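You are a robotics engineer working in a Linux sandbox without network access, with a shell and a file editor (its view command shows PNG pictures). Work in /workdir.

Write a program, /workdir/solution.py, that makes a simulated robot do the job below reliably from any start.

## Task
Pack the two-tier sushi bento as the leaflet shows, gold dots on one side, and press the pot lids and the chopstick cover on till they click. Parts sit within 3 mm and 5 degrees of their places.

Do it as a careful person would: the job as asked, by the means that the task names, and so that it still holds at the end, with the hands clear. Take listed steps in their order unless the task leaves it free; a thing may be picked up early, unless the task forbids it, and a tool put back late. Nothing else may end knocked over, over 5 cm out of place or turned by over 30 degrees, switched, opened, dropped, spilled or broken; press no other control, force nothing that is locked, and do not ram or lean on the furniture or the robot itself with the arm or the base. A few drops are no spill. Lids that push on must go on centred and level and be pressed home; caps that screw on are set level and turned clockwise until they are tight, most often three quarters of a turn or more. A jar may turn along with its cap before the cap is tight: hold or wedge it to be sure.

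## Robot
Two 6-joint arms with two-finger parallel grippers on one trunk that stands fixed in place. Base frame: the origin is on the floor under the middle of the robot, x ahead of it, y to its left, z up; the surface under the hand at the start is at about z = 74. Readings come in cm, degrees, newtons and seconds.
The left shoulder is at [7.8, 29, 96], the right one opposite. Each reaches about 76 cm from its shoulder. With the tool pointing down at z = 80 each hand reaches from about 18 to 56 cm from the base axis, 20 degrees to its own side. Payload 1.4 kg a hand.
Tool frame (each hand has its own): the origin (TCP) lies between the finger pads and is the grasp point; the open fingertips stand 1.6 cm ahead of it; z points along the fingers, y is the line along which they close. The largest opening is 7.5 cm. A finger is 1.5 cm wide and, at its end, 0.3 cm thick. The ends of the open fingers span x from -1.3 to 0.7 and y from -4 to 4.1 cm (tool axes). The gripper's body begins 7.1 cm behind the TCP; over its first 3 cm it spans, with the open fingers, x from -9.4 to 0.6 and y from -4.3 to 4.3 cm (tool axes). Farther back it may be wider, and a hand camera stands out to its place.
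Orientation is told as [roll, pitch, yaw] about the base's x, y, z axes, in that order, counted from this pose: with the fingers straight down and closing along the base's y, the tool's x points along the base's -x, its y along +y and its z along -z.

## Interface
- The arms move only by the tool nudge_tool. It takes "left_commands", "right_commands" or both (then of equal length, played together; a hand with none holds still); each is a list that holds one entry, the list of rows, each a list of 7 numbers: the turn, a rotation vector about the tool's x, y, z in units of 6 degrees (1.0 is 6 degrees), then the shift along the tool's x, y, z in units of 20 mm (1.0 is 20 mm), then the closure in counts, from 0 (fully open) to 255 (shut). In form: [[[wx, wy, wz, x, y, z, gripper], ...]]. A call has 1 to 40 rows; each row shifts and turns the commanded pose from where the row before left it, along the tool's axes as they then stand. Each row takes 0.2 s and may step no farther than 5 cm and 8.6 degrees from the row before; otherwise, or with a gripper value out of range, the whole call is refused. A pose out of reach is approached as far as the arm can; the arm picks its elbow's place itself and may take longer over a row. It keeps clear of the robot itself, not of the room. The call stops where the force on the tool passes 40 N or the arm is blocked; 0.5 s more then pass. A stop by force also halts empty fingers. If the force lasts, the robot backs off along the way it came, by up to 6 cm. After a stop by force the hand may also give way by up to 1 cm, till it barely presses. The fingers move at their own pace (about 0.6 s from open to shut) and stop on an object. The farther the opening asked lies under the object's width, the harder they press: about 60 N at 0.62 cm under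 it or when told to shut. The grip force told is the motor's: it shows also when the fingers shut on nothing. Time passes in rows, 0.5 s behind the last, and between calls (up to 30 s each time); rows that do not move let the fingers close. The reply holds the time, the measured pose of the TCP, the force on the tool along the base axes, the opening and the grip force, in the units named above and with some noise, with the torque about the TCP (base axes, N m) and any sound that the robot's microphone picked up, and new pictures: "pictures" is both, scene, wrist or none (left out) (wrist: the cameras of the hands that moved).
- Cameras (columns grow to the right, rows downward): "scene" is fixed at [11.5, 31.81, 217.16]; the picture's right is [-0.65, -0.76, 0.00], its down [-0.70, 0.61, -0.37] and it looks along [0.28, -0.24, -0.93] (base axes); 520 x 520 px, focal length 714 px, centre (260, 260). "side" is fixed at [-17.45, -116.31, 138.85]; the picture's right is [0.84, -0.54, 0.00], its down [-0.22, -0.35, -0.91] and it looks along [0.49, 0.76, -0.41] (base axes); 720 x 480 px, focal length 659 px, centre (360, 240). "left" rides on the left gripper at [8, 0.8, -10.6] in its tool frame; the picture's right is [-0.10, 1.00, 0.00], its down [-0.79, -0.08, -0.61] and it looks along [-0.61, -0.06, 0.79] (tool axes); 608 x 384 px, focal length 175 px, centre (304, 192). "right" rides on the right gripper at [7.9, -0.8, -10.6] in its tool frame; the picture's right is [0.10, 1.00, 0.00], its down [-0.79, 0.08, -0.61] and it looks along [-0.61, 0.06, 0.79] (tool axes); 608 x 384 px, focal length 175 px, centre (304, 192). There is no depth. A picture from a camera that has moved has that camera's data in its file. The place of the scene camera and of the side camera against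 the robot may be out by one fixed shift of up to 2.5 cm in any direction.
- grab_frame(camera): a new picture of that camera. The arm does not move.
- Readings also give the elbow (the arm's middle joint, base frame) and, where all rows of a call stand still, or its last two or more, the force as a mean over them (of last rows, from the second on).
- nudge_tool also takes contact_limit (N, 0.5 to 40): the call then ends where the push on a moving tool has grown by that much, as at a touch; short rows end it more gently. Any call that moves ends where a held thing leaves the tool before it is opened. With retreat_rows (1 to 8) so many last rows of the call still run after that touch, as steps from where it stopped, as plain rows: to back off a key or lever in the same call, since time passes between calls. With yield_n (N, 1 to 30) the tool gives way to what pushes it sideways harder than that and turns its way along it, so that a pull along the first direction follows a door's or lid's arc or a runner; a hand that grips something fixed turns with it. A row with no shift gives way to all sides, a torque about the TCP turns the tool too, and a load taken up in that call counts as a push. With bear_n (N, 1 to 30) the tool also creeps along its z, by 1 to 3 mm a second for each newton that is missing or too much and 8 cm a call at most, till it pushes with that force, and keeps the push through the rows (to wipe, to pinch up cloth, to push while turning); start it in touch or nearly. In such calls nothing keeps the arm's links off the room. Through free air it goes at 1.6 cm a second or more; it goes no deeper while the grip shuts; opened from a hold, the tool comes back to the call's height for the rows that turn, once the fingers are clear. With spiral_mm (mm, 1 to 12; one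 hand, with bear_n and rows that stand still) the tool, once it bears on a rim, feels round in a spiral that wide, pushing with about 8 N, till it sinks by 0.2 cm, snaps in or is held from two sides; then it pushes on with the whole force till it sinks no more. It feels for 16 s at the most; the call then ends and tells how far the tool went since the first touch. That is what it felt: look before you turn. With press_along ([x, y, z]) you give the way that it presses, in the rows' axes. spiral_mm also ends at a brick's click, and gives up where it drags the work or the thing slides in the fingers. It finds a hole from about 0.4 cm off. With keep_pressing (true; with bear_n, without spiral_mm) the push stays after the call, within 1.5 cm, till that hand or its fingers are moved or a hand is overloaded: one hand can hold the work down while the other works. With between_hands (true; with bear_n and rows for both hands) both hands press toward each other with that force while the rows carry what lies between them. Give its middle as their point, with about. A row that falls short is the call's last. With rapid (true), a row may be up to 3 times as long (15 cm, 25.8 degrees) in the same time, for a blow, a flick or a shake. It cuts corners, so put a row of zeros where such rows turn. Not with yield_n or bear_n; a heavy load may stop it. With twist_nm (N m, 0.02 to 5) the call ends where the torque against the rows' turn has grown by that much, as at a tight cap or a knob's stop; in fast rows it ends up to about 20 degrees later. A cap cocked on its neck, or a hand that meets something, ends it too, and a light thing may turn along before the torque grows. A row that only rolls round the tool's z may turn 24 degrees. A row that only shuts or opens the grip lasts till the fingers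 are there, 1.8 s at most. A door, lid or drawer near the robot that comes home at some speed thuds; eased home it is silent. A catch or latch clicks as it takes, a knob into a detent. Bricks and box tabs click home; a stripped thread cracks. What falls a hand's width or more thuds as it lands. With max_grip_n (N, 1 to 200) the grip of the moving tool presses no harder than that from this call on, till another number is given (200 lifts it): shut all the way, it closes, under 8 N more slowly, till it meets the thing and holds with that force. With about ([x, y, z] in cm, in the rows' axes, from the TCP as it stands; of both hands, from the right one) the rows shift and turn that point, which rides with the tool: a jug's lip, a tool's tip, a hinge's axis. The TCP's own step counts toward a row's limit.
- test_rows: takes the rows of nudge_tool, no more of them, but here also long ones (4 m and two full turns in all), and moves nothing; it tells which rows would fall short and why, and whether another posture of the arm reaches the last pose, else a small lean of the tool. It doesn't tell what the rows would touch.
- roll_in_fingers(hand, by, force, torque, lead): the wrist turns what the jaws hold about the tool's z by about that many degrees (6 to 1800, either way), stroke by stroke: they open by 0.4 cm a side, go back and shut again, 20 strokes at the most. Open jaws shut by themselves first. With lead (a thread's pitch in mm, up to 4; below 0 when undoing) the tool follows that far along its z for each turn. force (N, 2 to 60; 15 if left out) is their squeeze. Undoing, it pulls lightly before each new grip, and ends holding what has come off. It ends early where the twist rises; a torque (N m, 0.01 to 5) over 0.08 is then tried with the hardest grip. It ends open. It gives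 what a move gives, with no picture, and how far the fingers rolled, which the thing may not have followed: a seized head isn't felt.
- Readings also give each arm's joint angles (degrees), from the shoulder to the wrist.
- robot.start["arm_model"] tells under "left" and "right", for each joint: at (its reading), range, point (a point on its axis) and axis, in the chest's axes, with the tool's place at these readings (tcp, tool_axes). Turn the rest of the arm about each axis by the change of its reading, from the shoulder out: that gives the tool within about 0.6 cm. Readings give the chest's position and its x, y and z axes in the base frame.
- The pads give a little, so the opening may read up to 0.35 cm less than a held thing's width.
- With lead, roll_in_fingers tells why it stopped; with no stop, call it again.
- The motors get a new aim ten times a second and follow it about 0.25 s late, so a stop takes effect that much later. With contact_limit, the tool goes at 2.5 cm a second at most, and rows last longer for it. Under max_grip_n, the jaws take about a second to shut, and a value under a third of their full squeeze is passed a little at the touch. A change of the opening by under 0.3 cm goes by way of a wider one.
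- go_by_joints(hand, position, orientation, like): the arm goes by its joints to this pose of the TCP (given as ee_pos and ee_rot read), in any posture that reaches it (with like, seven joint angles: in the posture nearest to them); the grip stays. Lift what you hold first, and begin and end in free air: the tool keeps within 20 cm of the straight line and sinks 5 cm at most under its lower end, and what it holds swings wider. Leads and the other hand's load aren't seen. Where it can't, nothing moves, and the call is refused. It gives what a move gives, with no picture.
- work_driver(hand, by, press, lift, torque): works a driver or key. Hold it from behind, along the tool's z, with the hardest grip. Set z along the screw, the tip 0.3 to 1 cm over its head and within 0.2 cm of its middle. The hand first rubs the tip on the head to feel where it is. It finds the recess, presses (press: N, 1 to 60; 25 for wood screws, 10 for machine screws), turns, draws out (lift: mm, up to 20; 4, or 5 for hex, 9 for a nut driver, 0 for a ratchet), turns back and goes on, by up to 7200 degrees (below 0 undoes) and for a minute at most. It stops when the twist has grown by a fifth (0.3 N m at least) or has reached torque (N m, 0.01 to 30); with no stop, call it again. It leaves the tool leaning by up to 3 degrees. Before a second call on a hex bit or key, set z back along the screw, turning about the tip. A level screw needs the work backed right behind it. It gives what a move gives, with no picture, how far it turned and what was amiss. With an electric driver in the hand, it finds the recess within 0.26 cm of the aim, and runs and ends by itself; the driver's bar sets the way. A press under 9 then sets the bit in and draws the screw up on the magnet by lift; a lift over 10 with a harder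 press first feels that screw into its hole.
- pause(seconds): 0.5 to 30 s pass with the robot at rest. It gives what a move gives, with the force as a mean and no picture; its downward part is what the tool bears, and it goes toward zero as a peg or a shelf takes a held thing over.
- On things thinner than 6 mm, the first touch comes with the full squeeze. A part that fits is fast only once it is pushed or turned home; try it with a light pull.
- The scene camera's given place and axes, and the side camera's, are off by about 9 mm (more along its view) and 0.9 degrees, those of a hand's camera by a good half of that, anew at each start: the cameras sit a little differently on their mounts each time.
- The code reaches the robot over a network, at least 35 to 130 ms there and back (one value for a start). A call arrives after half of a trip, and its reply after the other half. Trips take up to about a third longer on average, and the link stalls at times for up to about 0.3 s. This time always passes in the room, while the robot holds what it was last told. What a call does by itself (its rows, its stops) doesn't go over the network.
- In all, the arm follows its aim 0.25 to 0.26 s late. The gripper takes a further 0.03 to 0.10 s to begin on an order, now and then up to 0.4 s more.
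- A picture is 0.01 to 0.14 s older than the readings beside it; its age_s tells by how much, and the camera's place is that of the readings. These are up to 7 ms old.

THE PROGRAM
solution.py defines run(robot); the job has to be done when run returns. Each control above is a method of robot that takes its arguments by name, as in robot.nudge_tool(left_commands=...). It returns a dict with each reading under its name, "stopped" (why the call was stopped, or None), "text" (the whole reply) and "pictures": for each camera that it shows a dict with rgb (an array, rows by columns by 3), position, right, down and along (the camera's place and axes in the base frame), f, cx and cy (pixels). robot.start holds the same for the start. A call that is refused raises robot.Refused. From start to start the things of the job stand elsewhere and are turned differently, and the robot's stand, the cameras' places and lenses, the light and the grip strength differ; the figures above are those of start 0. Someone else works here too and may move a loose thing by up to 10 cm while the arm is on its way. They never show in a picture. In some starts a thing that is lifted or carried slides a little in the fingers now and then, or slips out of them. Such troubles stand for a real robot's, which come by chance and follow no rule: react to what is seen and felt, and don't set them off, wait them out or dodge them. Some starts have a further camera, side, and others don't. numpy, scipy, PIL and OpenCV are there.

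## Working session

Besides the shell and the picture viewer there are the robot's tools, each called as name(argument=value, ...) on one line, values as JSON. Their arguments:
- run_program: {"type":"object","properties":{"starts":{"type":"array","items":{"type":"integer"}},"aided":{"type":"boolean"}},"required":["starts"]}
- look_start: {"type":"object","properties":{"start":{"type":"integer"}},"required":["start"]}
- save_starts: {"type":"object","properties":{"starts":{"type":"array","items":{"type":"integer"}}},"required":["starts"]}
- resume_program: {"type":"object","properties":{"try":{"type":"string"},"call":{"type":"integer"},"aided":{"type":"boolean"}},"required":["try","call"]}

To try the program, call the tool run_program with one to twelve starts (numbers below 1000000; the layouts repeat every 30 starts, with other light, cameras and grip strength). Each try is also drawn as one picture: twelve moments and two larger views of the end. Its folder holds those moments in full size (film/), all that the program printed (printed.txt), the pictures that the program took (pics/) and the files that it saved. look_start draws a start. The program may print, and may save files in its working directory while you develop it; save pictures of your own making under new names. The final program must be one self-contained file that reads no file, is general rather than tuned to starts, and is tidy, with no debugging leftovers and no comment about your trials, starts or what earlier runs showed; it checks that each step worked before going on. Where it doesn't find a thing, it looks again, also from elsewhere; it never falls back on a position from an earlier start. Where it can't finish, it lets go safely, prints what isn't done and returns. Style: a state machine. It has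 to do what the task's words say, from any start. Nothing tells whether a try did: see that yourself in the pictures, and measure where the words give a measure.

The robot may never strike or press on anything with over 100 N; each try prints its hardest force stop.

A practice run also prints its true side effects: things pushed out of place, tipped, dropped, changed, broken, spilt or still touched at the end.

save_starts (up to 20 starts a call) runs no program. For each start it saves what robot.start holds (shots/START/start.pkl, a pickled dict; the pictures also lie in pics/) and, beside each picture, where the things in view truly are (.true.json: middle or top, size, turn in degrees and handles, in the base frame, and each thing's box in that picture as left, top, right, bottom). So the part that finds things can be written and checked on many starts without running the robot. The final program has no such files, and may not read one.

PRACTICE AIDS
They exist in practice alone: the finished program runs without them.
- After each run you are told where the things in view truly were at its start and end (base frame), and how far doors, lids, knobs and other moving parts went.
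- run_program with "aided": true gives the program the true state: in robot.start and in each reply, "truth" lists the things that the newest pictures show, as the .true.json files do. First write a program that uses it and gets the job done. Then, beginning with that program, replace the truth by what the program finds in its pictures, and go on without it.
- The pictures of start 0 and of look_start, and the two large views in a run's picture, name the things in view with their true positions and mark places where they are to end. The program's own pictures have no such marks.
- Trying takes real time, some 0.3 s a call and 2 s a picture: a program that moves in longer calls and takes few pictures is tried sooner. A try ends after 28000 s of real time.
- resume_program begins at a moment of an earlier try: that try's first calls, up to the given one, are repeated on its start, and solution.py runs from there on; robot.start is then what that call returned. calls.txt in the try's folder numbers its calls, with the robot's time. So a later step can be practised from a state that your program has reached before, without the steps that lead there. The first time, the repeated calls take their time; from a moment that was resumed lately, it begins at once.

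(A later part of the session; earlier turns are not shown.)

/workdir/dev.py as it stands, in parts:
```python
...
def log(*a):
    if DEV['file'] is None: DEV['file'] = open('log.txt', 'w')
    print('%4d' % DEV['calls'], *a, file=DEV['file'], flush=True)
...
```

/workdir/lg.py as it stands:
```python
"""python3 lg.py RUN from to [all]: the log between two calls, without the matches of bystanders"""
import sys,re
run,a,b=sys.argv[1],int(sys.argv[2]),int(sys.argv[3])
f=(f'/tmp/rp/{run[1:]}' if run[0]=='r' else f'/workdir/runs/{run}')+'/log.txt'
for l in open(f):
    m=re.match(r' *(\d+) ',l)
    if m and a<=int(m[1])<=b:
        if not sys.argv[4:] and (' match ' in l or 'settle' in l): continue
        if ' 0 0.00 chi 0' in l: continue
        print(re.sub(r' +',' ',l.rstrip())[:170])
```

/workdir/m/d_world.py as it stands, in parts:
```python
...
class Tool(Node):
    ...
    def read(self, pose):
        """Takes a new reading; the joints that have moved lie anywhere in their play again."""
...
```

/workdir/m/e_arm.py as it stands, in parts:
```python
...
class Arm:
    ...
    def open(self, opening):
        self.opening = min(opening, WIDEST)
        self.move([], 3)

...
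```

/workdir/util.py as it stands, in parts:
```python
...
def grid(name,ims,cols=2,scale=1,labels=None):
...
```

```bash
cd /workdir; cat m/c_vision.py
```

```text
# -------------------------------------------------------------------------------------- colours

# For each colour, in a picture balanced to white paper and to the table's brightness: the mean and
# the spread of log brightness, of log red over green and of log green over blue, and how common it is.
COLOURS = {
    'table': (4.65, 0.22, 0.23, 0.35, 0.05, 0.06, 30),
    'sheen': (4.88, 0.12, 0.10, 0.13, 0.04, 0.05, 3),
    'black': (3.60, 0.02, -0.01, 0.45, 0.05, 0.05, 5),
    'glare': (4.50, 0.0, -0.01, 0.35, 0.035, 0.035, 1),
    'red': (4.70, 0.98, 0.12, 0.35, 0.20, 0.09, 4),
    'chilli': (4.80, 1.10, 0.32, 0.30, 0.10, 0.05, 1.5),
    'pink': (5.00, 0.52, 0.03, 0.25, 0.16, 0.05, 0.5),
    'green': (4.35, -0.27, 0.78, 0.35, 0.09, 0.17, 1),
    'nori': (3.78, -0.01, 0.18, 0.30, 0.08, 0.09, 0.5),
    'rice': (5.18, 0.10, 0.23, 0.16, 0.045, 0.06, 1),
    'cream': (5.25, 0.02, 0.11, 0.20, 0.04, 0.04, 1),
    'white': (5.22, 0.0, 0.0, 0.24, 0.025, 0.025, 5),
    'gold': (4.85, 0.27, 0.92, 0.35, 0.09, 0.22, 0.5),
    'bamboo': (5.15, 0.19, 0.33, 0.20, 0.045, 0.07, 1),
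    'carrot': (5.28, 0.50, 0.70, 0.17, 0.12, 0.20, 0.3),
    'avocado': (5.13, -0.21, 0.72, 0.16, 0.08, 0.22, 0.3),
    'cabbage': (5.15, 0.95, -0.66, 0.18, 0.30, 0.24, 0.3),
}
TABLE_LEVEL, SHADES = 85.0, 64


def tones(rgb):
    logs = np.log(rgb + 10.0)
    return np.stack([logs.max(-1), logs[..., 0] - logs[..., 1], logs[..., 1] - logs[..., 2]], -1)


def colour_tables():
    """For each cell of a grid over the square roots of r, g and b: how likely each colour is, and how
    well the cell fits each colour if that may lie in shade."""
    levels = ((np.arange(SHADES) + 0.5) * 18 / SHADES) ** 2
    grid = tones(np.stack(np.meshgrid(levels, levels, levels, indexing='ij'), -1).reshape(-1, 3))
    odds, fits = {}, {}
    for name, (*mean, light, red, blue, share) in COLOURS.items():
        sigma = np.array([light, red, blue])
        odds[name] = share / sigma.prod() * (1 + (((grid - mean) / sigma) ** 2).sum(1) / 8) ** -5.5
        shade = np.clip(grid[:, :1] - mean[0], -1.1, 0)
        shaded = tones(np.maximum(np.exp(mean[0] - np.array([0, mean[1], mean[1] + mean[2]])
                                         - max(0, -mean[1], -mean[1] - mean[2])) - 10, 0) * np.exp(1.1 * shade))
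        fits[name] = np.exp(-(((grid - shaded) / (sigma + [0, 0.03, 0.03])) ** 2).sum(1) / 6).astype(np.float32)
    total = sum(odds.values()) + 0.5
    return {name: (value / total).astype(np.float32) for name, value in odds.items()}, fits


COLOUR_ODDS, COLOUR_FITS = colour_tables()


def colour_gain(pictures):
    """The gains that make a camera show white things grey and the table at its usual brightness."""
    pixels = np.vstack([cv2.blur(picture['rgb'], (3, 3))[::3, ::3].reshape(-1, 3) for picture in pictures])
    pixels = pixels[pixels.max(1) < 245].astype(np.float32)
    cast, bins = np.log((pixels[:, :2] + 1) / (pixels[:, 1:] + 1)), np.arange(-0.12, 0.2, 0.005)
    counts = np.histogram2d(*cast.T, bins, weights=pixels[:, 1] ** 4)[0]
    red, blue = bins[list(np.unravel_index(cv2.GaussianBlur(counts, (0, 0), 2).argmax(), counts.shape))] + 0.0025
    gain = np.exp([-red, 0, blue])
    table = np.abs(tones(pixels * gain)[:, 1:] - COLOURS['table'][1:3]).max(1) < 0.06
    return (gain * TABLE_LEVEL / np.median(pixels[table & (pixels[:, 1] > 30), 1])).astype(np.float32)


def balanced(rgb, gain):
    """The picture with these gains; a channel that is overexposed is at least as bright as the others."""
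    result = rgb.astype(np.float32) * gain
    return np.where(rgb > 248, result.max(2, keepdims=True), result)


def sample(image, pixels, outside=0.0):
    pixels = np.clip(pixels, -1000, 5000).astype(np.float32)
    return cv2.remap(image, pixels[..., 0], pixels[..., 1], cv2.INTER_LINEAR, borderValue=outside)


class View:
    """A picture. pose is where its camera was; clear is 1 where the gripper is not in the way."""

    def __init__(self, picture, gain, pose):
        self.rgb = cv2.GaussianBlur(balanced(picture['rgb'], gain), (0, 0), 0.5)
        self.focal = picture['f']
        self.centre = np.array([picture['cx'], picture['cy']]) - 0.5
        self.pose = pose
        self.clear = np.zeros(self.rgb.shape[:2], np.float32)
        self.clear[2:-2, 2:-2] = 1
        shade = np.minimum(np.sqrt(self.rgb) * (SHADES / 18), SHADES - 1).astype(np.int32)
        self.cell = (shade[..., 0] * SHADES + shade[..., 1]) * SHADES + shade[..., 2]
        self.maps = {}

    def shows(self, colours):
        """How likely each pixel is to have one of the colours."""
        if colours not in self.maps:
            self.maps[colours] = sum(COLOUR_ODDS[name][self.cell] for name in colours)
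            if colours == WOOD:
                self.maps[colours] *= self.stands_out()
        return self.maps[colours]

    def may_show(self, colours):
        """Like shows, but also for the colours in shade."""
        if ('shaded', colours) not in self.maps:
            fits = [0.6 * COLOUR_FITS[name][self.cell] for name in colours if name in COLOUR_FITS]
            self.maps['shaded', colours] = np.max(fits + [self.shows(colours)], 0)
        return self.maps['shaded', colours]

    def yellowness(self):
        return np.log(np.clip(self.rgb @ np.float32([0.5, 1, -0.5]), 0, None) + 10)

    def stands_out(self):
        """How much yellower and lighter than its surroundings a narrow thing is at each pixel."""
        window = np.ones((27, 27) if self.focal < 400 else (11, 11), np.uint8)
        return np.clip(cv2.morphologyEx(self.yellowness(), cv2.MORPH_TOPHAT, window) * 5 - 0.5, 0, 1)

    def pixels(self, points):
        """The pixels of points given in the camera's frame."""
        return points[..., :2] / np.maximum(points[..., 2:], 1e-3) * self.focal + self.centre

    def project(self, points):
        return self.pixels(place(inverse(self.pose), points))

    def without(self, parts):
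        """The view with these parts hidden."""
        view = copy.copy(self)
        view.clear = self.clear.copy()
        for part in parts:
            view.hide(place(part.world(), part.kind.body.corners), 4 if part.kind is LEAFLET else 0)
        return view

    def hide(self, points, grow):
        """Marks the hull of these points as hidden, as far as it lies before the camera."""
        points = place(inverse(self.pose), points)
        if points[:, 2].max() > 2:
            self.cover(np.c_[points[:, :2], np.maximum(points[:, 2], 1)], grow)

    def cover(self, points, grow):
        """Marks the hull of these points, given in the camera's frame, as hidden."""
        hull = cv2.convexHull(np.clip(self.pixels(points), -3000, 3000).round().astype(np.int32))
        cv2.fillConvexPoly(self.clear, hull, 0)
        cv2.polylines(self.clear, [hull], True, 0, 2 * grow + 1)


# ------------------------------------------------------------------------------ fitting outlines

Fit = namedtuple('Fit', 'step information seen share')
EDGE_NOISE = 0.6


def outline_points(view, outline, relative):
    """Points along a silhouette, a few pixels apart, and for each the way along it, outside on its right."""
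    eye = inverse(relative)[:3, 3]
    edges = outline.solid.silhouette(eye)
    height = edges[:, :, 2].mean(1)
    sight = eye - outline.solid.centre
    faces = outline.facing is None or sight @ outline.facing > 0.2 * norm(sight)
    edges = edges[(height >= outline.low) & (height <= outline.high) & faces]
    start, along = edges[:, 0], edges[:, 1] - edges[:, 0]
    across = np.cross(start - eye, along)
    spans = norm(across) / (norm(start - eye) * norm(start + along - eye)) * view.focal
    marks = np.r_[0, np.cumsum(spans)]
    at = np.arange(1.0, marks[-1], max(2.5, marks[-1] / 160))
    k = np.searchsorted(marks, at) - 1
    side = np.sign(((start - outline.solid.centre) * across).sum(1))
    return start[k] + along[k] * ((at - marks[k]) / spans[k])[:, None], along[k] * side[k, None]


def find_edges(view, colours, pixels, normals, reach):
    """Along each normal, how far off the colours end, and how sure that is. With no colours, any edge will do."""
    offsets = np.arange(-reach - 2.5, reach + 2.6, 0.5)
    lines = pixels[:, None] + normals[:, None] * offsets[:, None]
    rgb = sample(view.rgb, lines)
    change = rgb[:, 7:-3] - rgb[:, 3:-7]
    if colours in (BLACK, RED):
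        change -= 0.75 * change.mean(2, keepdims=True)
    slope, offsets = norm(change), offsets[5:-5]
    peak = slope >= cv2.dilate(slope, np.ones((1, 3), np.uint8))
    sure = peak * slope / (slope + 10)
    if colours:
        inside, outside = (cv2.blur(sample(image, lines), (3, 1)) for image in (view.may_show(colours), view.shows(colours)))
        sure *= np.clip(1.5 * inside[:, 1:-9], 0, 1) * (1 - 0.8 * outside[:, 9:-1])
    sure *= cv2.erode(sample(view.clear, lines), np.ones((1, 7), np.uint8))[:, 5:-5] > 0.99
    best = (sure * np.exp(-0.5 * (offsets / reach) ** 2)).argmax(1)
    rows = np.arange(len(best))
    weight = np.clip(slope - 0.6 * slope[rows, best, None], 0, None) + 1e-6
    weight *= np.abs(offsets - offsets[best, None]) <= 1.5
    return (weight * offsets).sum(1) / weight.sum(1), np.clip(3 * sure[rows, best] - 0.3, 0, 1)


def pixel_jacobian(view, relative, points, normals):
    """How far each point moves along its normal for a step of the part in its own axes."""
    seen = place(relative, points)
    gradient = np.c_[normals, -(normals * seen[:, :2]).sum(1) / seen[:, 2]] * view.focal / seen[:, 2:]
    gradient = gradient @ relative[:3, :3]
    return np.c_[gradient, np.cross(points, gradient)]


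def fit_outlines(view, contours, relative, prior, start, reaches):
    """Moves a part, from relative @ pose_of(start) in the camera's frame, till its outlines lie on the
    picture's edges. contours(pose) gives each visible outline with its points and directions;
    prior is the covariance of the step. The edges of one outline may share a small bias."""
    step, stiffness = start, np.linalg.inv(prior)
    for reach in reaches:
        pose, found = relative @ pose_of(step), []
        for outline, points, along in contours(pose):
            pixels = view.pixels(place(pose, points))
            keep = (place(pose, points)[:, 2] > 2) & (sample(view.clear, pixels[None])[0] > 0.99)
            if keep.sum() < 3:
                continue
            points, pixels = points[keep], pixels[keep]
            normals = np.cross(place(pose, points), along[keep] @ pose[:3, :3].T)[:, :2]
            normals /= norm(normals)[:, None]
            offset, sure = find_edges(view, outline.colours, pixels, normals, reach)
            angle = np.arctan2(normals[:, 1], normals[:, 0])[:, None]
            bias = np.c_[np.cos(angle * [0, 1, 2]), np.sin(angle * [1, 2])] * outline.bias
            found.append((points, normals, pixels + normals * offset[:, None], sure, bias))
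        if not found:
            return Fit(step, np.zeros((6, 6)), 0, 0.0)
        for scale in (reach / 2, reach / 3, reach / 4):
            pose = relative @ pose_of(step)
            information, pull, hits = np.zeros((6, 6)), np.zeros(6), []
            for points, normals, targets, sure, bias in found:
                miss = ((targets - view.pixels(place(pose, points))) * normals).sum(1)
                weight = sure / (1 + (miss / max(scale, 0.7)) ** 2) ** 2 / EDGE_NOISE ** 2
                columns = np.c_[pixel_jacobian(view, pose, points, normals), miss]
                shared = (bias.T * weight) @ columns
                sums = (columns.T * weight) @ columns - shared.T @ np.linalg.solve(
                    (bias.T * weight) @ bias + np.eye(5), shared)
                information += sums[:6, :6]
                pull += sums[:6, 6]
                hits.append(sure * (np.abs(miss) < 1 + bias[0, 0]))
            step = step_of(pose_of(step) @ pose_of(np.linalg.solve(information + stiffness, pull - stiffness @ step)))
    hits = np.concatenate(hits)
    return Fit(step, information, len(hits), hits.mean())


# ------------------------------------------------------------------------------ searching the table

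Hit = namedtuple('Hit', 'score x y yaw')


def ground_map(views, colours, heights, xs, ys):
    """For a grid over the table, how much each cell shows the colours at all these heights, and
    whether it was seen; the views count the more the finer they are."""
    total, weights = 0.0, 1e-9
    for view in views:
        member, weight = 1.0, 1.0
        for z in heights:
            origin = place(inverse(view.pose), np.array([[0, 0, z]]))[0].astype(np.float32)
            axes = view.pose[:3, :3].astype(np.float32)
            points = origin + xs[None, :, None] * axes[0] + ys[:, None, None] * axes[1]
            pixels = view.pixels(points)
            member = np.minimum(member, sample(view.shows(colours), pixels))
            weight = np.minimum(weight, sample(view.clear, pixels))
        weight = weight * view.focal ** 2 * (view.pose[2, 3] - z) / norm(points) ** 3
        total, weights = total + member * weight, weights + weight
    seen = np.minimum(weights / 8, 1)
    return (total / weights * seen).astype(np.float32), seen.astype(np.float32)


def stencil(patch, yaw, cell, half):
    """A patch, turned, as a filter on the grid."""
    mask = np.zeros((2 * half + 1, 2 * half + 1), np.uint8).repeat(4, 0).repeat(4, 1)
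    for polygon, value in ((patch.area, 255), (patch.hole, 0)):
        if polygon is not None:
            corners = (polygon @ turn('z', yaw)[:2, :2].T / cell + half) * 4 + 1.5
            cv2.fillPoly(mask, [(corners * 16).round().astype(np.int32)], value, shift=4)
    mask = cv2.resize(mask.astype(np.float32), None, fx=0.25, fy=0.25, interpolation=cv2.INTER_AREA)
    return mask / mask.sum()


def search(views, kind, floor, low, high, yaws=None, count=1):
    """The best places for a part that stands at this height with its middle between low and high."""
    size = max(norm(patch.area).max() for patch in kind.patches)
    cell = 0.45 if size > 10 else 0.22
    half = math.ceil(size / cell) + 1
    xs, ys = (np.arange(a - half * cell, b + (half + 1) * cell, cell, np.float32) for a, b in zip(low, high))
    maps = [ground_map(views, patch.colours, [floor + z for z in patch.heights], xs, ys) for patch in kind.patches]
    if yaws is None:
        yaws = np.arange(0, kind.period or 1, 50 / size)
    best, best_yaw = 0.0, 0.0
    for yaw in yaws:
        score = 1.0
        for patch, (member, seen) in zip(kind.patches, maps):
            mask = stencil(patch, yaw, cell, half)
            member, seen = (cv2.matchTemplate(image, mask, cv2.TM_CCORR) for image in (member, seen))
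            agreement = (member if patch.wanted else seen - member) + patch.credit * np.maximum(0.6 - seen, 0)
            score = score * agreement / np.maximum(seen, 0.6)
        best, best_yaw = np.maximum(score, best), np.where(score > best, yaw, best_yaw)
    hits = []
    for _ in range(count):
        row, column = np.unravel_index(best.argmax(), best.shape)
        hits.append(Hit(float(best[row, column]), float(xs[column + half]), float(ys[row + half]), best_yaw[row, column]))
        taken = rounded(kind.plan, 1.0) @ turn('z', hits[-1].yaw)[:2, :2].T / cell + (column, row)
        cv2.fillPoly(best, [taken.round().astype(np.int32)], 0)
    return hits
```

```bash
cd /workdir; diff bak/m_0700/h_task.py bak/m_0500/h_task.py | head -120; diff bak/m_0700/g_space.py m/g_space.py | head -90
cat > dv.py <<'EOF'
import sys,re,glob
for d in sorted(glob.glob('runs/'+sys.argv[1]+'*')):
    L=open(d+'/log.txt').read().split('\n'); cur=None; out=[]
    for l in L:
        if ' move ' in l:
            if cur: out.append(cur)
            cur=dict(call=int(l.split()[0]),mv=re.sub(r'\s+',' ',l[l.index('move')+13:]),tries=0,rel=[],tr=[]) if 'move divider' in l else None
        elif cur is not None:
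            if 'seated?' in l: cur['tries']+=1
            if 'TRUTH divider' in l and 'rel' in l and 'end' not in cur: cur['rel'].append(re.sub(r'\s+',' ',l[l.index('yaw'):]))
            if 'TROUBLE' in l: cur['tr'].append(l[13:40])
            if 'STATE RELEASE' in l: cur['end']=int(l.split()[0])
    if cur: out.append(cur)
    for c in out: print(d[5:],c['call'],c.get('end',0)-c['call'],c['mv'][:5],re.sub(r'.*\[','[',c['mv']),'tries',c['tries'],c['rel'][min(1,len(c['rel'])-1)] if c['rel'] else '',c['tr'][:2])
EOF
python dv.py 029
```

```text
65d64
<         self.spots, self.target, self.helper = [], None, None
82,83d80
<         if self.target and state in (State.DRAW_NEARER, State.APPROACH, State.GRASP):
<             self.space.bad_poses.append(self.target)
159c156
<         space.chart()
---
>         space.extent = cv2.convexHull(np.vstack(list(space.plans().values())))
190d186
<         self.spots, self.target = [], None
198,199c194
<                 onward = detour + min(space.best_grasp(arm, part, spot, seat, True, self.move.cost + 5)[0] for arm in space.arms)
<                 self.spots += [spot] if np.isfinite(onward) else []
---
>                 onward = detour + min(space.best_grasp(arm, part, spot, seat, True, self.move.cost)[0] for arm in space.arms)
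218d212
<         self.target = arm.side, tools[0]
253c247
<         self.target, closing = (arm.side, planned), planned[:3, 1]
---
>         closing = planned[:3, 1]
293c287
<         return miss(arm.pose(), tool)[1] < 1.1
---
>         return miss(arm.pose(), tool)[1] < 1.0
296,305c290,297
<         """Sets the part down on the chosen spot or, if it meets something there, on another free one."""
<         space, part, (_, arm, grasp, _, chosen) = self.space, self.part, self.move
<         for spot in [chosen] + self.spots:
<             tool = space.effort(arm, part, spot, grasp, 0.8)[1]
<             if tool is not None and all(math.dist(spot[:2, 3], bad) > 3 for bad in space.bad_spots):
<                 if self.lower_at(tool):
<                     space.let_go(arm, None)
<                     return State.LOCATE
<                 space.bad_spots.append(spot[:2, 3])
<         raise Trouble(f'there is no room to set the {part} down')
---
>         """Sets the part down on the free spot."""
>         space, part, (_, arm, grasp, _, spot) = self.space, self.part, self.move
>         tool = space.effort(arm, part, spot, grasp, 0.8)[1]
>         if tool is None or not self.lower_at(tool):
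>             space.bad_spots.append(spot[:2, 3])
>             raise Trouble(f'the {part} meets something on its way down')
>         space.let_go(arm, None)
>         return State.LOCATE
308,309c300
<         """Takes the part over its seat; a large one stays high, so that it does not hide its host.
<         A divider shows only its edge to the hand that holds it, so the other hand comes to look."""
---
>         """Takes the part over its seat; a large one stays high, so that it does not hide its host."""
317d307
<         self.helper = space.assist(arm) if part.kind is DIVIDER else None
323,324d312
<         if self.helper:
<             self.space.look(self.helper, self.move.host, self.part)
108,110c108
<         view, model, other = arm.view(picture), self.model, self.other(arm)
<         for block in hand_body(round(other.width, 1)).blocks:
<             view.hide(place(other.pose(), block.points), 2)
---
>         view, model = arm.view(picture), self.model
136,145d133
<     def assist(self, arm):
<         """Brings the other hand to where its camera sees from the side what this one holds; gives that arm, if it got there."""
<         other, held = self.other(arm), arm.held.world()
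<         pose = self.viewpoint(other, held[:3, 3], 32, side=45 if other is self.right else -45, heading=wrap(yaw_of(held), 180))
<         if pose is None:
<             return None
<         self.go(other, other.tool.angles_for(pose))
<         self.model.loosen(arm.held, [0.4, 0, 0.3, 0, 2 * DEG, 0])
<         return other
< 
217c205
<                     rest_spread(kind) + spread(2.5 if kind.large else 0.5, 0, 0, 0))
---
>                     rest_spread(kind) + spread(2.5 if kind.large else 0.2, 0, 0, 0))
240a229,237
>     def spot(self, part, reach):
>         """Whether a small part shows from above within reach of its place; it is then taken to lie where it shows."""
>         x, y, z = part.world()[:3, 3]
>         floor = z if z > TABLE + 2 else rest_height(part.kind)
>         hit = search([self.scene], part.kind, floor, (x - reach, y - reach), (x + reach, y + reach))[0]
>         if hit.score > 0.1:
>             part.put(None, upright(hit.x, hit.y, floor, hit.yaw), rest_spread(part.kind))
>         return hit.score > 0.1
> 
245d241
<             x, y, z = part.world()[:3, 3]
248c244
<             elif part.kind is not CHOPSTICK and search([self.scene], part.kind, z, (x - 1, y - 1), (x + 1, y + 1))[0].score < 0.1:
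---
>             elif part.kind is not CHOPSTICK and not self.spot(part, 1.2):
330c326
<         bare = ground_map([self.scene], ('table', 'sheen'), [TABLE], xs, ys)[0]
---
>         bare = ground_map([self.scene], BARE, [TABLE], xs, ys)[0]
414c410
<         costs = (strain(arm.tool.angles_for(tools)) + strain(arm.tool.angles_for(shift(z=3.0) @ tools))) / 2
---
>         costs = (strain(arm.tool.angles_for(tools)) + strain(arm.tool.angles_for(shift(z=5.0) @ tools))) / 2
029_start0 49 59 left  [ -4.39 0. 2.86 0. -39.79 0. ] tries 2 yaw -0.3 lean 0.6/0 rel [-0.03 -0.11 0.03] []
029_start0 119 49 left  [ -2.25 0. 2.94 0. -24.87 0. ] tries 2 yaw 0.6 lean 0.1/0 rel [-0.04 0.06 0.05] []
029_start0 826 70 right [ -4.39 0. 2.86 0. -39.79 0. ] tries 3 yaw 0.0 lean 0.2/1 rel [-0.11 -0.05 0.13] []
029_start11 51 76 right [ -4.25 0. 2.94 0. -24.87 0. ] tries 2 yaw -0.9 lean 0.2/2 rel [-0.01 -0.09 -0.01] []
029_start11 138 61 left  [ -2.16 0. 2.98 0. -14.92 0. ] tries 2 yaw -0.0 lean 0.4/1 rel [-0.07 -0.05 0.21] []
029_start11 1095 71 right [ -2.33 0. 2.9 0. -32.83 0. ] tries 2 yaw 1.4 lean 0.6/1 rel [ 0.2 0.16 -0.11] []
029_start11 1176 50 right [ -0.16 0. 2.98 0. -14.92 0. ] tries 2 yaw 0.6 lean 0.3/0 rel [ 0.07 0. -0.09] []
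029_start12 51 85 right [ -2.25 0. 2.94 0. -24.87 0. ] tries 3 yaw 0.8 lean 0.5/1 rel [ 0.08 0.02 -0.02] []
029_start12 147 57 right [ -0.25 0. 2.94 0. -24.87 0. ] tries 2 yaw 1.1 lean 0.2/0 rel [-0.09 0.06 0.09] []
029_start12 1042 76 right [ -0.25 0. 2.94 0. -24.87 0. ] tries 2 yaw 0.6 lean 0.1/0 rel [0.06 0.01 0.03] []
029_start12 1128 59 right [-0.05 0. 3. 0. -4.97 0. ] tries 2 yaw 1.2 lean 0.2/1 rel [ 0.07 0.15 -0.45] []
029_start16 49 66 right [ -2.39 0. 2.86 0. -39.79 0. ] tries 2 yaw 0.6 lean 0.4/1 rel [ 0.08 -0.04 0.01] []
029_start16 125 56 right [ -0.16 0. 2.98 0. -14.92 0. ] tries 2 yaw -0.2 lean 4.8/5 rel [ 0.03 -0.03 -0.01] []
029_start16 192 57 right [ -4.33 0. 2.9 0. -32.83 0. ] tries 2 yaw -0.3 lean 0.2/1 rel [ 0.1 0.02 -0.08] []
029_start16 915 48 right [ -2.25 0. 2.94 0. -24.87 0. ] tries 2 yaw -0.1 lean 0.3/1 rel [ 0.01 0.04 -0.08] []
029_start17 49 58 right [-0.05 0. 3. 0. -4.97 0. ] tries 2 yaw -0.5 lean 0.1/1 rel [-0.03 0.03 0.03] []
029_start17 120 55 right [-0.05 0. 3. 0. -4.97 0. ] tries 2 yaw -0.5 lean 0.1/0 rel [-0.06 0.05 0.16] []
029_start17 1064 54 right [-0.05 0. 3. 0. -4.97 0. ] tries 2 yaw -0.5 lean 0.3/1 rel [ 0.01 0.03 -0.02] []
029_start18 49 79 right [ -4.33 0. 2.9 0. -32.83 0. ] tries 2 yaw -0.4 lean 0.4/1 rel [-0.01 -0.09 -0.06] []
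029_start18 139 105 right [ -4.25 0. 2.94 0. -24.87 0. ] tries 3 yaw 0.0 lean 0.9/2 rel [-0.08 0.01 -0.07] []
029_start18 992 78 right [ -2.25 0. 2.94 0. -24.87 0. ] tries 3 yaw 0.6 lean 0.1/0 rel [ 0.13 -0.03 0.02] []
029_start21 49 212 right [ -0.16 0. 2.98 0. -14.92 0. ] tries 9 yaw 0.6 lean 0.6/1 rel [-0.12 -0.02 0.13] ['the divider does not go in']
029_start21 272 220 right [ -0.16 0. 2.98 0. -14.92 0. ] tries 11 yaw 0.1 lean 0.5/1 rel [-0.16 0.02 0.33] ['the divider does not go in']
029_start21 1293 66 right [ -0.16 0. 2.98 0. -14.92 0. ] tries 2 yaw -0.2 lean 0.8/1 rel [ 0.02 0.11 -0.15] []
029_start21 1369 51 right [ -0.16 0. 2.98 0. -14.92 0. ] tries 2 yaw -0.1 lean 0.3/1 rel [ 0.08 0.12 -0.15] []
029_start25 71 216 left  [ -0.25 0. 2.94 0. -24.87 0. ] tries 12 yaw -0.5 lean 1.8/2 rel [-0.12 0.01 0.08] ['the divider does not go in']
029_start25 298 75 left  [ -0.16 0. 2.98 0. -14.92 0. ] tries 3 yaw 0.0 lean 0.4/1 rel [ 0.08 0.01 -0.05] []
029_start25 1235 65 left  [ -2.25 0. 2.94 0. -24.87 0. ] tries 2 yaw -1.1 lean 0.2/1 rel [-0.04 -0.15 0.08] []
029_start27 75 66 right [ -2.25 0. 2.94 0. -24.87 0. ] tries 2 yaw 0.3 lean 0.8/1 rel [ 0.09 0.01 -0.03] []
029_start27 176 -176 left  [ -0.16 0. 2.98 0. -14.92 0. ] tries 9 yaw 0.9 lean 0.4/0 rel [-0.08 0.02 0.13] ['the left arm stopped: left ', 'the left arm stopped: left ']
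029_start29 49 71 right [ -0.25 0. 2.94 0. -24.87 0. ] tries 3 yaw 0.1 lean 0.2/1 rel [ 0.19 0.11 -0.19] []
029_start29 131 75 right [ -2.16 0. 2.98 0. -14.92 0. ] tries 3 yaw -0.1 lean 0.1/1 rel [ 0.05 0.09 -0.11] []
029_start29 1296 84 right [ -2.16 0. 2.98 0. -14.92 0. ] tries 3 yaw 0.3 lean 0.9/0 rel [ 0.16 -0.01 -0.07] []
029_start6 71 71 right [ -0.25 0. 2.94 0. -24.87 0. ] tries 2 yaw -0.1 lean 0.1/2 rel [-0.07 -0.06 0.07] []
029_start6 153 55 right [ -2.16 0. 2.98 0. -14.92 0. ] tries 2 yaw 0.5 lean 0.2/0 rel [-0.02 0.01 0.11] []
029_start6 933 62 right [ -2.16 0. 2.98 0. -14.92 0. ] tries 2 yaw 0.9 lean 0.5/0 rel [ 0.04 0. -0.09] []
029_start9 49 63 right [ -2.16 0. 2.98 0. -14.92 0. ] tries 2 yaw 0.4 lean 1.0/1 rel [-0.05 0.02 0.04] []
029_start9 123 221 right [ -0.16 0. 2.98 0. -14.92 0. ] tries 8 yaw 0.1 lean 1.1/1 rel [-0.06 -0.01 0.14] ['the divider does not go in']
029_start9 910 62 right [ -0.16 0. 2.98 0. -14.92 0. ] tries 2 yaw -0.5 lean 0.7/1 rel [ 0.13 0. -0.15] []
```

```bash
cd /workdir; python dv.py 028 | cut -c1-170
```

```text
028_start0 49 105 left  [ -4.39 0. 2.86 0. -39.79 0. ] tries 4 yaw 0.3 lean 0.4/1 rel [ 0.42 -0.11 -0.21] []
028_start0 165 60 left  [ -2.25 0. 2.94 0. -24.87 0. ] tries 2 yaw 0.6 lean 0.2/2 rel [ 0.05 0.01 -0.13] []
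028_start0 1036 -1036 left  [ -2.43 0. 2.82 0. -45.76 0. ] tries 0  ['the divider is not where it']
028_start0 1042 -1042 left  [ -2.43 0. 2.82 0. -45.76 0. ] tries 0  ['the divider is not where it']
028_start0 1052 -1052 right [ -2.43 0. 2.82 0. -45.76 0. ] tries 21 yaw 0.0 lean 0.3/0 rel [ 0.38 0.08 -0.06] ['the divider does not go in', 'the divider does not go in']
028_start1 49 -49 right [ -2.33 0. 2.9 0. -32.83 0. ] tries 0  ['the fingers met something o']
028_start1 79 149 right [ -4.33 0. 2.9 0. -32.83 0. ] tries 6 yaw 0.8 lean 0.3/1 rel [-0.16 0. -0.64] []
028_start1 238 312 right [ -2.33 0. 2.9 0. -32.83 0. ] tries 14 yaw 0.1 lean 0.6/1 rel [ 0.3 0.03 -0.3 ] ['the divider does not go in']
028_start1 1374 80 right [ -2.25 0. 2.94 0. -24.87 0. ] tries 4 yaw 0.6 lean 0.5/1 rel [ 0.24 0.19 -0.16] []
028_start11 51 52 right [ -4.25 0. 2.94 0. -24.87 0. ] tries 2 yaw 2.1 lean 0.2/1 rel [ 0.12 0.1 -0.14] []
028_start11 113 65 left  [ -2.16 0. 2.98 0. -14.92 0. ] tries 2 yaw -1.3 lean 0.6/1 rel [-0.03 -0.19 0.05] []
028_start11 837 -837 right [ -4.25 0. 2.94 0. -24.87 0. ] tries 0  ['the right arm stopped: righ']
028_start11 846 -846 right [ -4.25 0. 2.94 0. -24.87 0. ] tries 0  ['the right arm stopped: righ']
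028_start11 855 -855 right [ -4.25 0. 2.94 0. -24.87 0. ] tries 0  ['the right arm stopped: righ']
028_start11 864 -864 right [ -4.25 0. 2.94 0. -24.87 0. ] tries 0  ['the right arm stopped: righ']
028_start11 873 -873 right [ -4.25 0. 2.94 0. -24.87 0. ] tries 0  ['the right arm stopped: righ']
028_start13 49 98 right [ -0.16 0. 2.98 0. -14.92 0. ] tries 4 yaw 0.1 lean 0.3/1 rel [ 0.16 0.04 -0.28] []
028_start13 157 61 right [ -0.16 0. 2.98 0. -14.92 0. ] tries 3 yaw -0.5 lean 0.3/1 rel [ 0.17 0.06 -0.24] []
028_start13 834 67 right [ -0.16 0. 2.98 0. -14.92 0. ] tries 3 yaw -0.4 lean 0.4/1 rel [ 0.2 0.06 -0.14] []
028_start15 51 97 right [ -2.16 0. 2.98 0. -14.92 0. ] tries 5 yaw -0.4 lean 0.3/2 rel [ 0.17 0.05 -0.16] []
028_start15 158 62 right [ -2.16 0. 2.98 0. -14.92 0. ] tries 3 yaw 0.5 lean 0.9/2 rel [ 0.05 0.04 -0.17] []
028_start15 1003 45 right [ -0.16 0. 2.98 0. -14.92 0. ] tries 2 yaw 0.2 lean 0.1/1 rel [ 0.07 0.07 -0.21] []
028_start16 49 68 right [ -4.33 0. 2.9 0. -32.83 0. ] tries 3 yaw 0.6 lean 0.5/1 rel [ 0.03 -0.07 0.06] []
028_start16 127 -127 right [ -4.25 0. 2.94 0. -24.87 0. ] tries 35 yaw 1.1 lean 0.2/1 rel [-0.78 0.03 -0.3 ] ['the divider does not go in', 'the divider does not go in']
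028_start17 49 56 right [-0.05 0. 3. 0. -4.97 0. ] tries 2 yaw -1.3 lean 0.2/1 rel [-0.08 -0.01 -0.03] []
028_start17 115 58 right [-0.05 0. 3. 0. -4.97 0. ] tries 2 yaw -1.1 lean 0.2/1 rel [ 0.05 0.12 -0.15] []
028_start17 958 173 right [-0.05 0. 3. 0. -4.97 0. ] tries 9 yaw -1.2 lean 2.1/6 rel [-0.03 0.06 0.43] ['the divider does not go in']
028_start18 49 128 right [ -4.33 0. 2.9 0. -32.83 0. ] tries 6 yaw 0.2 lean 0.7/0 rel [ 0.86 0.13 -0.52] ['the divider is not where it']
028_start18 197 87 right [ -4.25 0. 2.94 0. -24.87 0. ] tries 4 yaw 0.5 lean 0.2/1 rel [ 0.23 0.02 -0.15] []
028_start18 1002 192 right [ -2.25 0. 2.94 0. -24.87 0. ] tries 10 yaw -0.9 lean 0.3/1 rel [ 0.23 0.02 -0.11] ['the divider does not go in']
028_start2 49 75 right [ -2.16 0. 2.98 0. -14.92 0. ] tries 4 yaw 0.4 lean 0.2/1 rel [ 0.14 0.03 -0.08] []
028_start2 134 60 right [ -2.16 0. 2.98 0. -14.92 0. ] tries 3 yaw 0.5 lean 0.3/0 rel [ 0.14 0.04 -0.09] []
028_start2 926 86 right [ -0.16 0. 2.98 0. -14.92 0. ] tries 3 yaw 0.4 lean 0.2/1 rel [ 0.13 0.13 -0.34] []
028_start4 49 62 right [ -2.25 0. 2.94 0. -24.87 0. ] tries 2 yaw -0.7 lean 0.1/1 rel [ 0.23 -0.01 -0.11] []
028_start4 121 68 right [ -2.25 0. 2.94 0. -24.87 0. ] tries 4 yaw -0.3 lean 0.3/0 rel [ 0.22 0.14 -0.13] []
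028_start4 1075 200 right [ -2.25 0. 2.94 0. -24.87 0. ] tries 11 yaw -1.0 lean 0.6/2 rel [ 0.34 -0.05 -0.2 ] ['the divider does not go in']
028_start6 51 94 right [ -2.16 0. 2.98 0. -14.92 0. ] tries 4 yaw 0.0 lean 0.3/1 rel [ 0.27 0.08 -0.31] []
028_start6 155 54 right [ -2.16 0. 2.98 0. -14.92 0. ] tries 2 yaw -0.1 lean 0.2/2 rel [ 0.17 0.05 -0.12] []
028_start6 1011 100 right [ -0.16 0. 2.98 0. -14.92 0. ] tries 4 yaw 0.0 lean 0.1/0 rel [ 0.2 -0.03 -0.42] ['the right arm stopped: righ']
028_start9 49 48 right [ -2.16 0. 2.98 0. -14.92 0. ] tries 2 yaw -0.4 lean 0.1/2 rel [0.04 0.04 0.11] []
028_start9 107 50 right [ -0.16 0. 2.98 0. -14.92 0. ] tries 2 yaw 0.2 lean 0.5/1 rel [-0. -0.01 0. ] []
028_start9 843 60 right [ -0.16 0. 2.98 0. -14.92 0. ] tries 2 yaw 0.4 lean 0.5/1 rel [ 0. 0.01 -0.03] []
```

```bash
cd /workdir; python lg.py 029_start21 66 150 all | grep -vE "match|snap|TRUTH black" | cut -c1-150 | head -120
```

```text
 66 descend 0.96 aside 0.15 held 0.15 0.29 [-0.1, 0.0, -0.1]
 67 descend 0.33 aside 0.05 held 0.12 0.26 [-1.0, -0.2, 0.1]
 68 descend -0.07 aside 0.08 held 0.08 -0.07 [-1.6, -2.1, -0.4]
 68 STATE GRASP 20 divider real 150
 69 TRUTH divider [-0.19 0.33 0.02] yaw 0.5 lean 2.6/0
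 69 settle [ 0.06 0.21 0.08 0.94 0.11 -0.91] [-0.04 -0.01 -0.42]
 70 settle [-0.02 0.12 -0. -0.25 -0.07 0.14] [ 0.02 -0. -0.25]
 71 settle [-0.1 0.02 -0.05 -0.15 -0.17 0.15] [ 0.03 -0.09 -0.32]
 72 settle [ 0.16 0.16 0.28 -0.17 0.22 0.16] [ 0.07 -0.18 -0.19]
 73 settle [-0.12 -0.01 -0.21 -0.17 0.22 0.18] [ 0.13 -0.17 -0.25]
 74 settle [-0.04 -0.01 0.07 0.05 -0.17 0.19] [ 0.24 -0.07 0.14]
 75 width 0.19 0.3 53.7 [ 0.06 0.02 0.08 0.12 -0.06 -0.29]
 76 rise [-0.07 -0.14 0.51]
 77 rise [0.09 0.07 2.04]
 78 TRUTH divider [-0.29 0.49 -0.15] yaw 0.1 lean 4.9/3
 78 in hand [-0.06 0.11 -0.28 1.84 1.58 -0.99]
 78 STATE CARRY 20 divider real 161
 79 route 0.3 0 4
 80 swing right 23 [ 3.73 33.7 81.82 50.72 -0.14 -11.69] lead [-0.17 -0.08 -0.5 ]
 80 route 0.3 0 0
 81 swing left 28 [-35.21 45.53 47.42 48.26 -33.72 35.23] lead [-0.27 -0.15 -0.38]
 81 STATE SET_DOWN 20 divider real 173
 82 TRUTH divider [0. 0.35 0.1 ] yaw 0.8 lean 1.6/2 rel [-0.18 -0.03 0.09]
 83 TRUTH divider [0.07 0.33 0.17] yaw 0.8 lean 1.8/2
 83 align 4.30: 0.19 6.00 2.1
 84 descend 5.31 aside 0.25 held 0.25 -0.13 [-1.2, -0.6, 0.1]
 85 descend 4.60 aside 0.10 held 0.10 -0.12 [0.1, 0.1, 0.0]
 86 descend 4.37 aside 0.04 held 0.07 0.06 [-0.4, -0.5, 0.3]
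 86 settle [ 0.02 -0.01 -0.08 0.15 -0.25 0.1 ] [-0.04 0.05 -0.31]
 87 TRUTH divider [0.03 0.36 0.14] yaw 0.6 lean 0.6/1 rel [-0.12 -0.02 0.13]
 88 TRUTH divider [-0.01 0.36 0.18] yaw 0.6 lean 0.4/1
 88 align 4.30: 0.11 4.40 0.1
 88 settle [ 0.02 -0.09 -0.12 0.04 0.07 0.03] [-0.04 0.05 -0.31]
 89 settle [ 0.06 -0.08 -0.02 0.02 0.17 -0.06] [ 0.03 0.12 -0.31]
 90 settle [ 0.11 0.03 0.07 0.01 0.27 -0.07] [ 0.11 0.09 -0.22]
 91 settle [-0.07 0.03 0.12 -0.06 -0.15 0.02] [ 0.02 0.08 -0.12]
 92 settle [ 0.08 -0.01 0.13 0.03 0.23 0.02] [-0.15 0.06 0.01]
 93 settle [ 0.15 -0. -0.09 0.1 0.33 -0.08] [0.14 0.06 0.27]
 94 settle [-0.29 -0.01 -0.11 -0.02 -0.58 0.1 ] [0.08 0.11 0.1 ]
 96 descend 4.01 aside 0.02 held 0.00 0.01 [-0.6, -0.5, 0.3]
 97 descend 3.87 aside 0.02 held 0.02 0.17 [-0.7, -0.1, 0.3]
 98 descend 3.81 aside 0.29 held 0.31 0.39 [1.7, -0.5, -0.2]
 99 descend 3.79 aside 0.28 held 0.51 0.64 [-0.3, -0.1, 2.6]
 100 descend 3.76 aside 0.29 held 0.73 0.89 [-0.9, -0.1, 4.1]
 102 TRUTH divider [-0.06 0.37 0.22] yaw 0.5 lean 0.9/2 rel [-0.2 -0. 0.21]
 103 TRUTH divider [-0.08 0.36 0.26] yaw 0.5 lean 0.9/2
 103 seated? [0. 0.] [ 0.31 0.02 3.88 -0.07 -0.56 0. ] 0
 104 rise [-0.06 -0.01 0.77]
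 105 TRUTH divider [-0.07 0.35 0.31] yaw 0.5 lean 0.8/2 rel [-0.21 -0.01 0.3 ]
 106 TRUTH divider [-0.06 0.36 0.31] yaw 0.4 lean 0.8/2
 106 align 4.30: 0.21 4.63 0.5
 107 descend 4.53 aside 0.14 held 0.07 0.19 [0.6, -0.4, 0.5]
 108 descend 4.21 aside 0.09 held 0.18 0.07 [-0.3, -0.6, 0.1]
 108 settle [ 0.09 -0.06 0.06 0.15 0.27 0.18] [-0.05 0.1 -0.29]
 109 settle [ 0.03 0. 0.09 0.19 0.07 -0.12] [-0.04 0.1 -0.2 ]
 110 TRUTH divider [-0.07 0.34 0.3 ] yaw 0.6 lean 0.6/1 rel [-0.22 -0.03 0.28]
 111 TRUTH divider [-0.08 0.33 0.32] yaw 0.6 lean 0.5/1
 111 align 4.30: 0.03 4.23 0.2
 112 descend 3.97 aside 0.16 held 0.22 0.02 [-0.4, 0.2, -0.6]
 113 descend 3.86 aside 0.24 held 0.23 0.19 [0.5, 0.1, 1.9]
 114 descend 3.84 aside 0.25 held 0.48 0.46 [0.2, 0.2, 3.4]
 115 descend 3.80 aside 0.24 held 0.73 0.69 [-1.5, 0.0, 3.7]
 116 descend 3.76 aside 0.23 held 0.88 0.93 [-1.2, 0.1, 3.6]
 117 descend 3.78 aside 0.23 held 1.28 1.30 [-0.1, -0.5, 4.2]
 118 descend 3.76 aside 0.24 held 1.56 1.55 [0.2, 0.4, 6.1]
 120 TRUTH divider [-0.06 0.34 0.32] yaw 0.6 lean 1.1/2 rel [-0.1 -0.01 0.3 ]
 121 TRUTH divider [-0.06 0.34 0.33] yaw 0.6 lean 1.1/2
 121 seated? [0. 0.] [ 0.34 0.13 3.84 0.21 -0.89 0.24] 0
 122 rise [-0.15 -0.05 0.6 ]
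 123 TRUTH divider [-0.05 0.32 0.34] yaw 0.6 lean 0.5/1 rel [-0.11 -0.03 0.31]
 124 TRUTH divider [-0.04 0.32 0.33] yaw 0.6 lean 0.5/1
 124 align 4.30: 0.22 4.44 0.4
 124 settle [ 0.15 0.12 -0.19 -0.21 -0.15 -0.32] [0.21 0.06 0.46]
 125 settle [ 0.04 0.08 -0.15 -0.26 -0.26 -0.12] [ 0.08 -0.04 -0.22]
 126 settle [ 0.03 0.03 0.06 0.04 0.12 -0.11] [ 0.1 -0.08 -0.15]
 127 TRUTH divider [-0.09 0.37 0.34] yaw 0.4 lean 0.4/1 rel [-0.16 0.03 0.31]
 128 TRUTH divider [-0.09 0.36 0.34] yaw 0.4 lean 0.4/1
 128 align 4.30: 0.10 4.24 0.2
 128 settle [ 0.05 0.09 0.04 -0.06 0.12 -0.14] [ 0.1 -0.08 -0.15]
 129 settle [-0.11 0.04 0.02 -0.05 0.01 -0.13] [-0.01 -0.11 -0.17]
 130 settle [ 0.04 -0.02 0.1 0.21 0.21 0.08] [-0.22 -0.12 -0.21]
 131 descend 3.97 aside 0.13 held 0.05 0.05 [1.0, -0.2, 0.3]
 132 descend 3.89 aside 0.17 held 0.13 0.24 [0.2, -0.3, 0.8]
 133 descend 3.85 aside 0.20 held 0.30 0.49 [-1.5, -0.2, 2.3]
 134 descend 3.84 aside 0.19 held 0.60 0.82 [-1.2, -0.3, 3.5]
 136 TRUTH divider [-0.03 0.33 0.27] yaw 0.2 lean 1.0/2 rel [-0.09 -0. 0.24]
 137 TRUTH divider [-0.04 0.32 0.27] yaw 0.2 lean 1.0/2
 137 seated? [0.3 0. ] [ 0.58 -0.04 3.87 0.01 -0.64 -0.01] 0
 138 rise [-0.11 0.03 0.61]
 139 TRUTH divider [-0.08 0.31 0.28] yaw 0.1 lean 0.5/1 rel [-0.16 -0.02 0.24]
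 140 TRUTH divider [-0.07 0.32 0.28] yaw -0.1 lean 0.5/1
 140 align 4.30: 0.68 4.47 0.3
 141 descend 4.46 aside 0.19 held 0.06 -0.02 [-0.2, 0.9, -1.0]
 142 descend 4.36 aside 0.20 held 0.19 0.04 [-0.6, -0.1, 0.2]
 142 settle [ 0.12 -0.14 -0.1 -0.02 0.11 0.03] [ 0.02 0.21 -0.23]
 143 settle [ 0.12 0. 0.13 0.04 0.41 -0.06] [ 0.1 0.21 -0.09]
 144 settle [-0.31 0.17 -0.07 -0.22 -0.69 -0.06] [0.2 0.1 0.33]
 145 settle [-0.03 0.01 -0.15 -0.01 -0.09 0.04] [0. 0.07 0.16]
 146 settle [ 0.03 0.02 -0.04 -0.02 0.01 0.04] [-0.13 0.04 -0.32]
 147 TRUTH divider [-0.04 0.37 0.35] yaw 0.2 lean 0.4/1 rel [-0.1 0.07 0.32]
 148 TRUTH divider [-0.03 0.38 0.35] yaw 0.2 lean 0.4/1
 148 align 4.30: 0.11 4.35 0.1
 148 settle [ 0.06 0.06 -0.07 -0.09 0.09 -0.03] [-0.12 0.04 -0.31]
 149 settle [ 0.19 0. 0.11 0.18 0.48 -0.12] [ 0.04 0.02 -0.17]
 150 settle [-0.25 0.04 -0.05 0.04 -0.44 -0.02] [0.13 0.03 0.26]
```

```bash
cd /workdir; grep -E "seated|TROUBLE|STATE" runs/029_start25/log.txt | awk '$1>70 && $1<300' | cut -c1-130;  echo; grep -E "seated|TROUBLE|STATE" runs/029_start9/log.txt | awk '$1>120 && $1<350' | cut -c1-130; echo;  grep -E "seated|TROUBLE|STATE|REPLY" runs/029_start27/log.txt | awk '$1>170' | cut -c1-230 | head -40
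```

```text
  71 STATE PLAN 20 divider real 154
  71 STATE APPROACH 20 divider real 154
  81 STATE GRASP 20 divider real 165
  93 STATE CARRY 20 divider real 176
  96 STATE SET_DOWN 20 divider real 189
 102   seated? [0. 0.] [ 0.77 -0.3   6.27 -1.3  -1.78  0.3 ] 0
 116   seated? [0. 0.] [ 0.59 -0.44  6.39 -1.41 -1.84 -0.19] 0
 145   seated? [0.3 0. ] [ 0.04 -0.23  3.12 -0.51  0.08 -0.8 ] 0
 153   seated? [0.3 0. ] [0.03 0.71 3.18 0.19 0.53 1.53] 0
 170   seated? [0.3 0. ] [-0.13  0.61  3.73  0.58  0.51  0.69] 0
 187   seated? [0.3  0.09] [ 1.06 -0.06  3.99 -0.71 -0.4   1.35] 0
 199   seated? [ 0.3  -0.09] [ 0.7  -0.19  4.12 -0.71 -0.79 -0.05] 0
 212   seated? [0.3  0.18] [ 0.46  0.1   3.89 -0.37 -0.61 -0.15] 0
 224   seated? [ 0.3  -0.18] [ 0.44 -0.07  3.87 -0.27 -0.6  -0.1 ] 0
 225 TROUBLE the divider does not go in
 225 STATE RECOVER 20 divider real 345
 232 STATE CARRY 20 divider real 367
 235 STATE SET_DOWN 20 divider real 381
 260   seated? [0. 0.] [ 0.06  0.03  3.3  -0.25 -0.19 -0.5 ] 0
 275   seated? [0. 0.] [ 0.04  0.06  2.87 -0.01 -0.15 -0.42] 0
 287   seated? [0. 0.] [ 0.06  0.04  0.05 -0.17 -0.35 -0.2 ] 0
 287 STATE RELEASE 20 divider real 437
 292 STATE CHECK 20 divider real 442
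 295 STATE CHOOSE 20 divider real 449
 295 STATE LOCATE 20 divider real 449
 298 STATE PLAN 20 divider real 457
 298 STATE APPROACH 20 divider real 457

 123 STATE PLAN 20 divider real 226
 123 STATE APPROACH 20 divider real 226
 137 STATE GRASP 20 divider real 242
 147 STATE CARRY 20 divider real 250
 150 STATE SET_DOWN 20 divider real 262
 173   seated? [0. 0.] [ 0.29  0.1   3.81  0.14 -0.88  0.01] 0
 191   seated? [0. 0.] [ 0.36  0.    3.78 -0.06 -0.94 -0.46] 0
 208   seated? [0.3 0. ] [ 0.8   0.16  3.77  0.2  -0.95 -0.13] 0
 231   seated? [-0.3  0. ] [-0.37  0.08  3.86 -0.17  0.4  -0.32] 0
 250   seated? [0.6 0. ] [ 0.82  0.02  3.88  0.15 -0.46 -0.03] 0
 272   seated? [-0.6  0. ] [-0.59 -0.03  3.91  0.01 -0.11  0.15] 0
 273 TROUBLE the divider does not go in
 273 STATE RECOVER 20 divider real 396
 280 STATE CARRY 20 divider real 419
 282 STATE SET_DOWN 20 divider real 426
 323   seated? [0. 0.] [-0.11 -0.12  3.11 -0.07  0.25  0.25] 0
 344   seated? [0. 0.] [ 0.04  0.14  0.19 -0.06  0.23 -0.  ] 0
 344 STATE RELEASE 20 divider real 494
 349 STATE CHECK 20 divider real 498

 176 STATE PLAN 20 divider real 326
 176 STATE APPROACH 20 divider real 326
 186 STATE GRASP 20 divider real 335
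 194 STATE CARRY 20 divider real 342
 197 STATE SET_DOWN 20 divider real 352
 225   seated? [0. 0.] [-0.06 -0.05  3.    0.14  0.03  0.24] 0
 232 REPLY None [] {'left hand out of reach, approached as far as the arm can': 'row 1 (row 1: the arm would meet the other arm; short by 0.3 cm and 0.0 degrees)'}
 232 TROUBLE the left arm stopped: left hand out of reach, approached as far as the arm can
 232 STATE RECOVER 20 divider real 389
 239 STATE CARRY 20 divider real 412
 242 STATE SET_DOWN 20 divider real 427
 255   seated? [0. 0.] [-0.09  0.12  3.01  0.38  0.11 -0.01] 0
 269 REPLY None [] {'left hand out of reach, approached as far as the arm can': 'row 1 (row 1: the arm would meet the other arm; short by 0.3 cm and 0.0 degrees)'}
 269 TROUBLE the left arm stopped: left hand out of reach, approached as far as the arm can
 269 STATE RECOVER 20 divider real 457
 276 STATE CARRY 20 divider real 486
 279 STATE SET_DOWN 20 divider real 504
 314   seated? [0. 0.] [ 0.08 -0.18  3.84 -0.28 -0.79 -0.04] 0
 336   seated? [0. 0.] [-0.13  0.1   3.1   0.41  0.21 -0.13] 0
 344 REPLY None [] {'left hand out of reach, approached as far as the arm can': 'row 2 (row 2: the arm would meet the other arm; short by 0.3 cm and 0.0 degrees)'}
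 344 TROUBLE the left arm stopped: left hand out of reach, approached as far as the arm can
 344 STATE RECOVER 20 divider real 574
 351 STATE CARRY 20 divider real 606
 354 STATE SET_DOWN 20 divider real 624
 373   seated? [0. 0.] [-0.1   0.01  2.84  0.06  0.12  0.14] 0
 382 REPLY None [] {'left hand out of reach, approached as far as the arm can': 'row 2 (row 2: the arm would meet the other arm; short by 0.3 cm and 0.0 degrees)'}
 382 TROUBLE the left arm stopped: left hand out of reach, approached as far as the arm can
 382 STATE RECOVER 20 divider real 657
 389 STATE CARRY 20 divider real 689
 392 STATE SET_DOWN 20 divider real 712
 416   seated? [0. 0.] [ 0.1  -0.16  3.83 -0.31 -0.93 -0.27] 0
 427   seated? [0. 0.] [-0.29  0.04  3.87  0.17  0.21 -0.25] 0
 459   seated? [0.3 0. ] [ 0.45 -0.1   3.88  0.   -0.57 -0.17] 0
 477   seated? [-0.3  0. ] [-0.14  0.09  3.06  0.15 -0.18  0.24] 0
 486 REPLY None [] {'left hand out of reach, approached as far as the arm can': 'row 2 (row 2: the arm would meet the other arm; short by 0.3 cm and 0.0 degrees)'}
 486 TROUBLE the left arm stopped: left hand out of reach, approached as far as the arm can
 486 STATE PUT_BACK 20 divider real 837
 506 STATE FINISH 20 divider real 866
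```

```bash
cd /workdir; grep -E "snap" runs/028_start18/log.txt | awk '$1>55 && $1<92' | head; grep -E "snap" runs/028_start13/log.txt | awk '$1>55 && $1<92' | head; cat sv.py
```

```text
  60   snap 21 ['divider'] [True]
  67   snap 22 ['divider'] [True]
  74   snap 23 ['divider'] [True]
  77   snap 24 ['divider', 'black tier'] [True, True]
  89   snap 25 ['divider', 'black tier'] [True, True]
  59   snap 21 ['divider'] [True]
  67   snap 22 ['divider'] [True]
  75   snap 23 ['divider'] [True]
  78   snap 24 ['divider', 'black tier'] [True, True]
  87   snap 25 ['divider', 'black tier'] [True, True]
import sys,cv2,numpy as np
from util import grid
run=sys.argv[1]; ims=[cv2.imread((f'/tmp/rp/{run[1:]}' if run[0]=='r' else f'/workdir/runs/{run}')+f'/s{int(n):03d}.jpg')[...,::-1] for n in sys.argv[2:]]
grid("a",ims,1 if len(ims)<2 else 2 if len(ims)<7 else 3,1 if len(ims)<2 else .7 if len(ims)<7 else .5)
```

```bash
cd /workdir; python - <<'EOF'
import cv2,numpy as np
from util import grid
ims=[cv2.imread(f'runs/{r}/s{n:03d}.jpg')[...,::-1] for r,n in (('028_start18',21),('028_start18',22),('028_start18',25),('028_start13',22),('028_start13',24),('028_start13',25))]
ims=[im[150:768,300:916] for im in ims]
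grid('a',ims,3,1)
EOF
```

```text
(no output)
```

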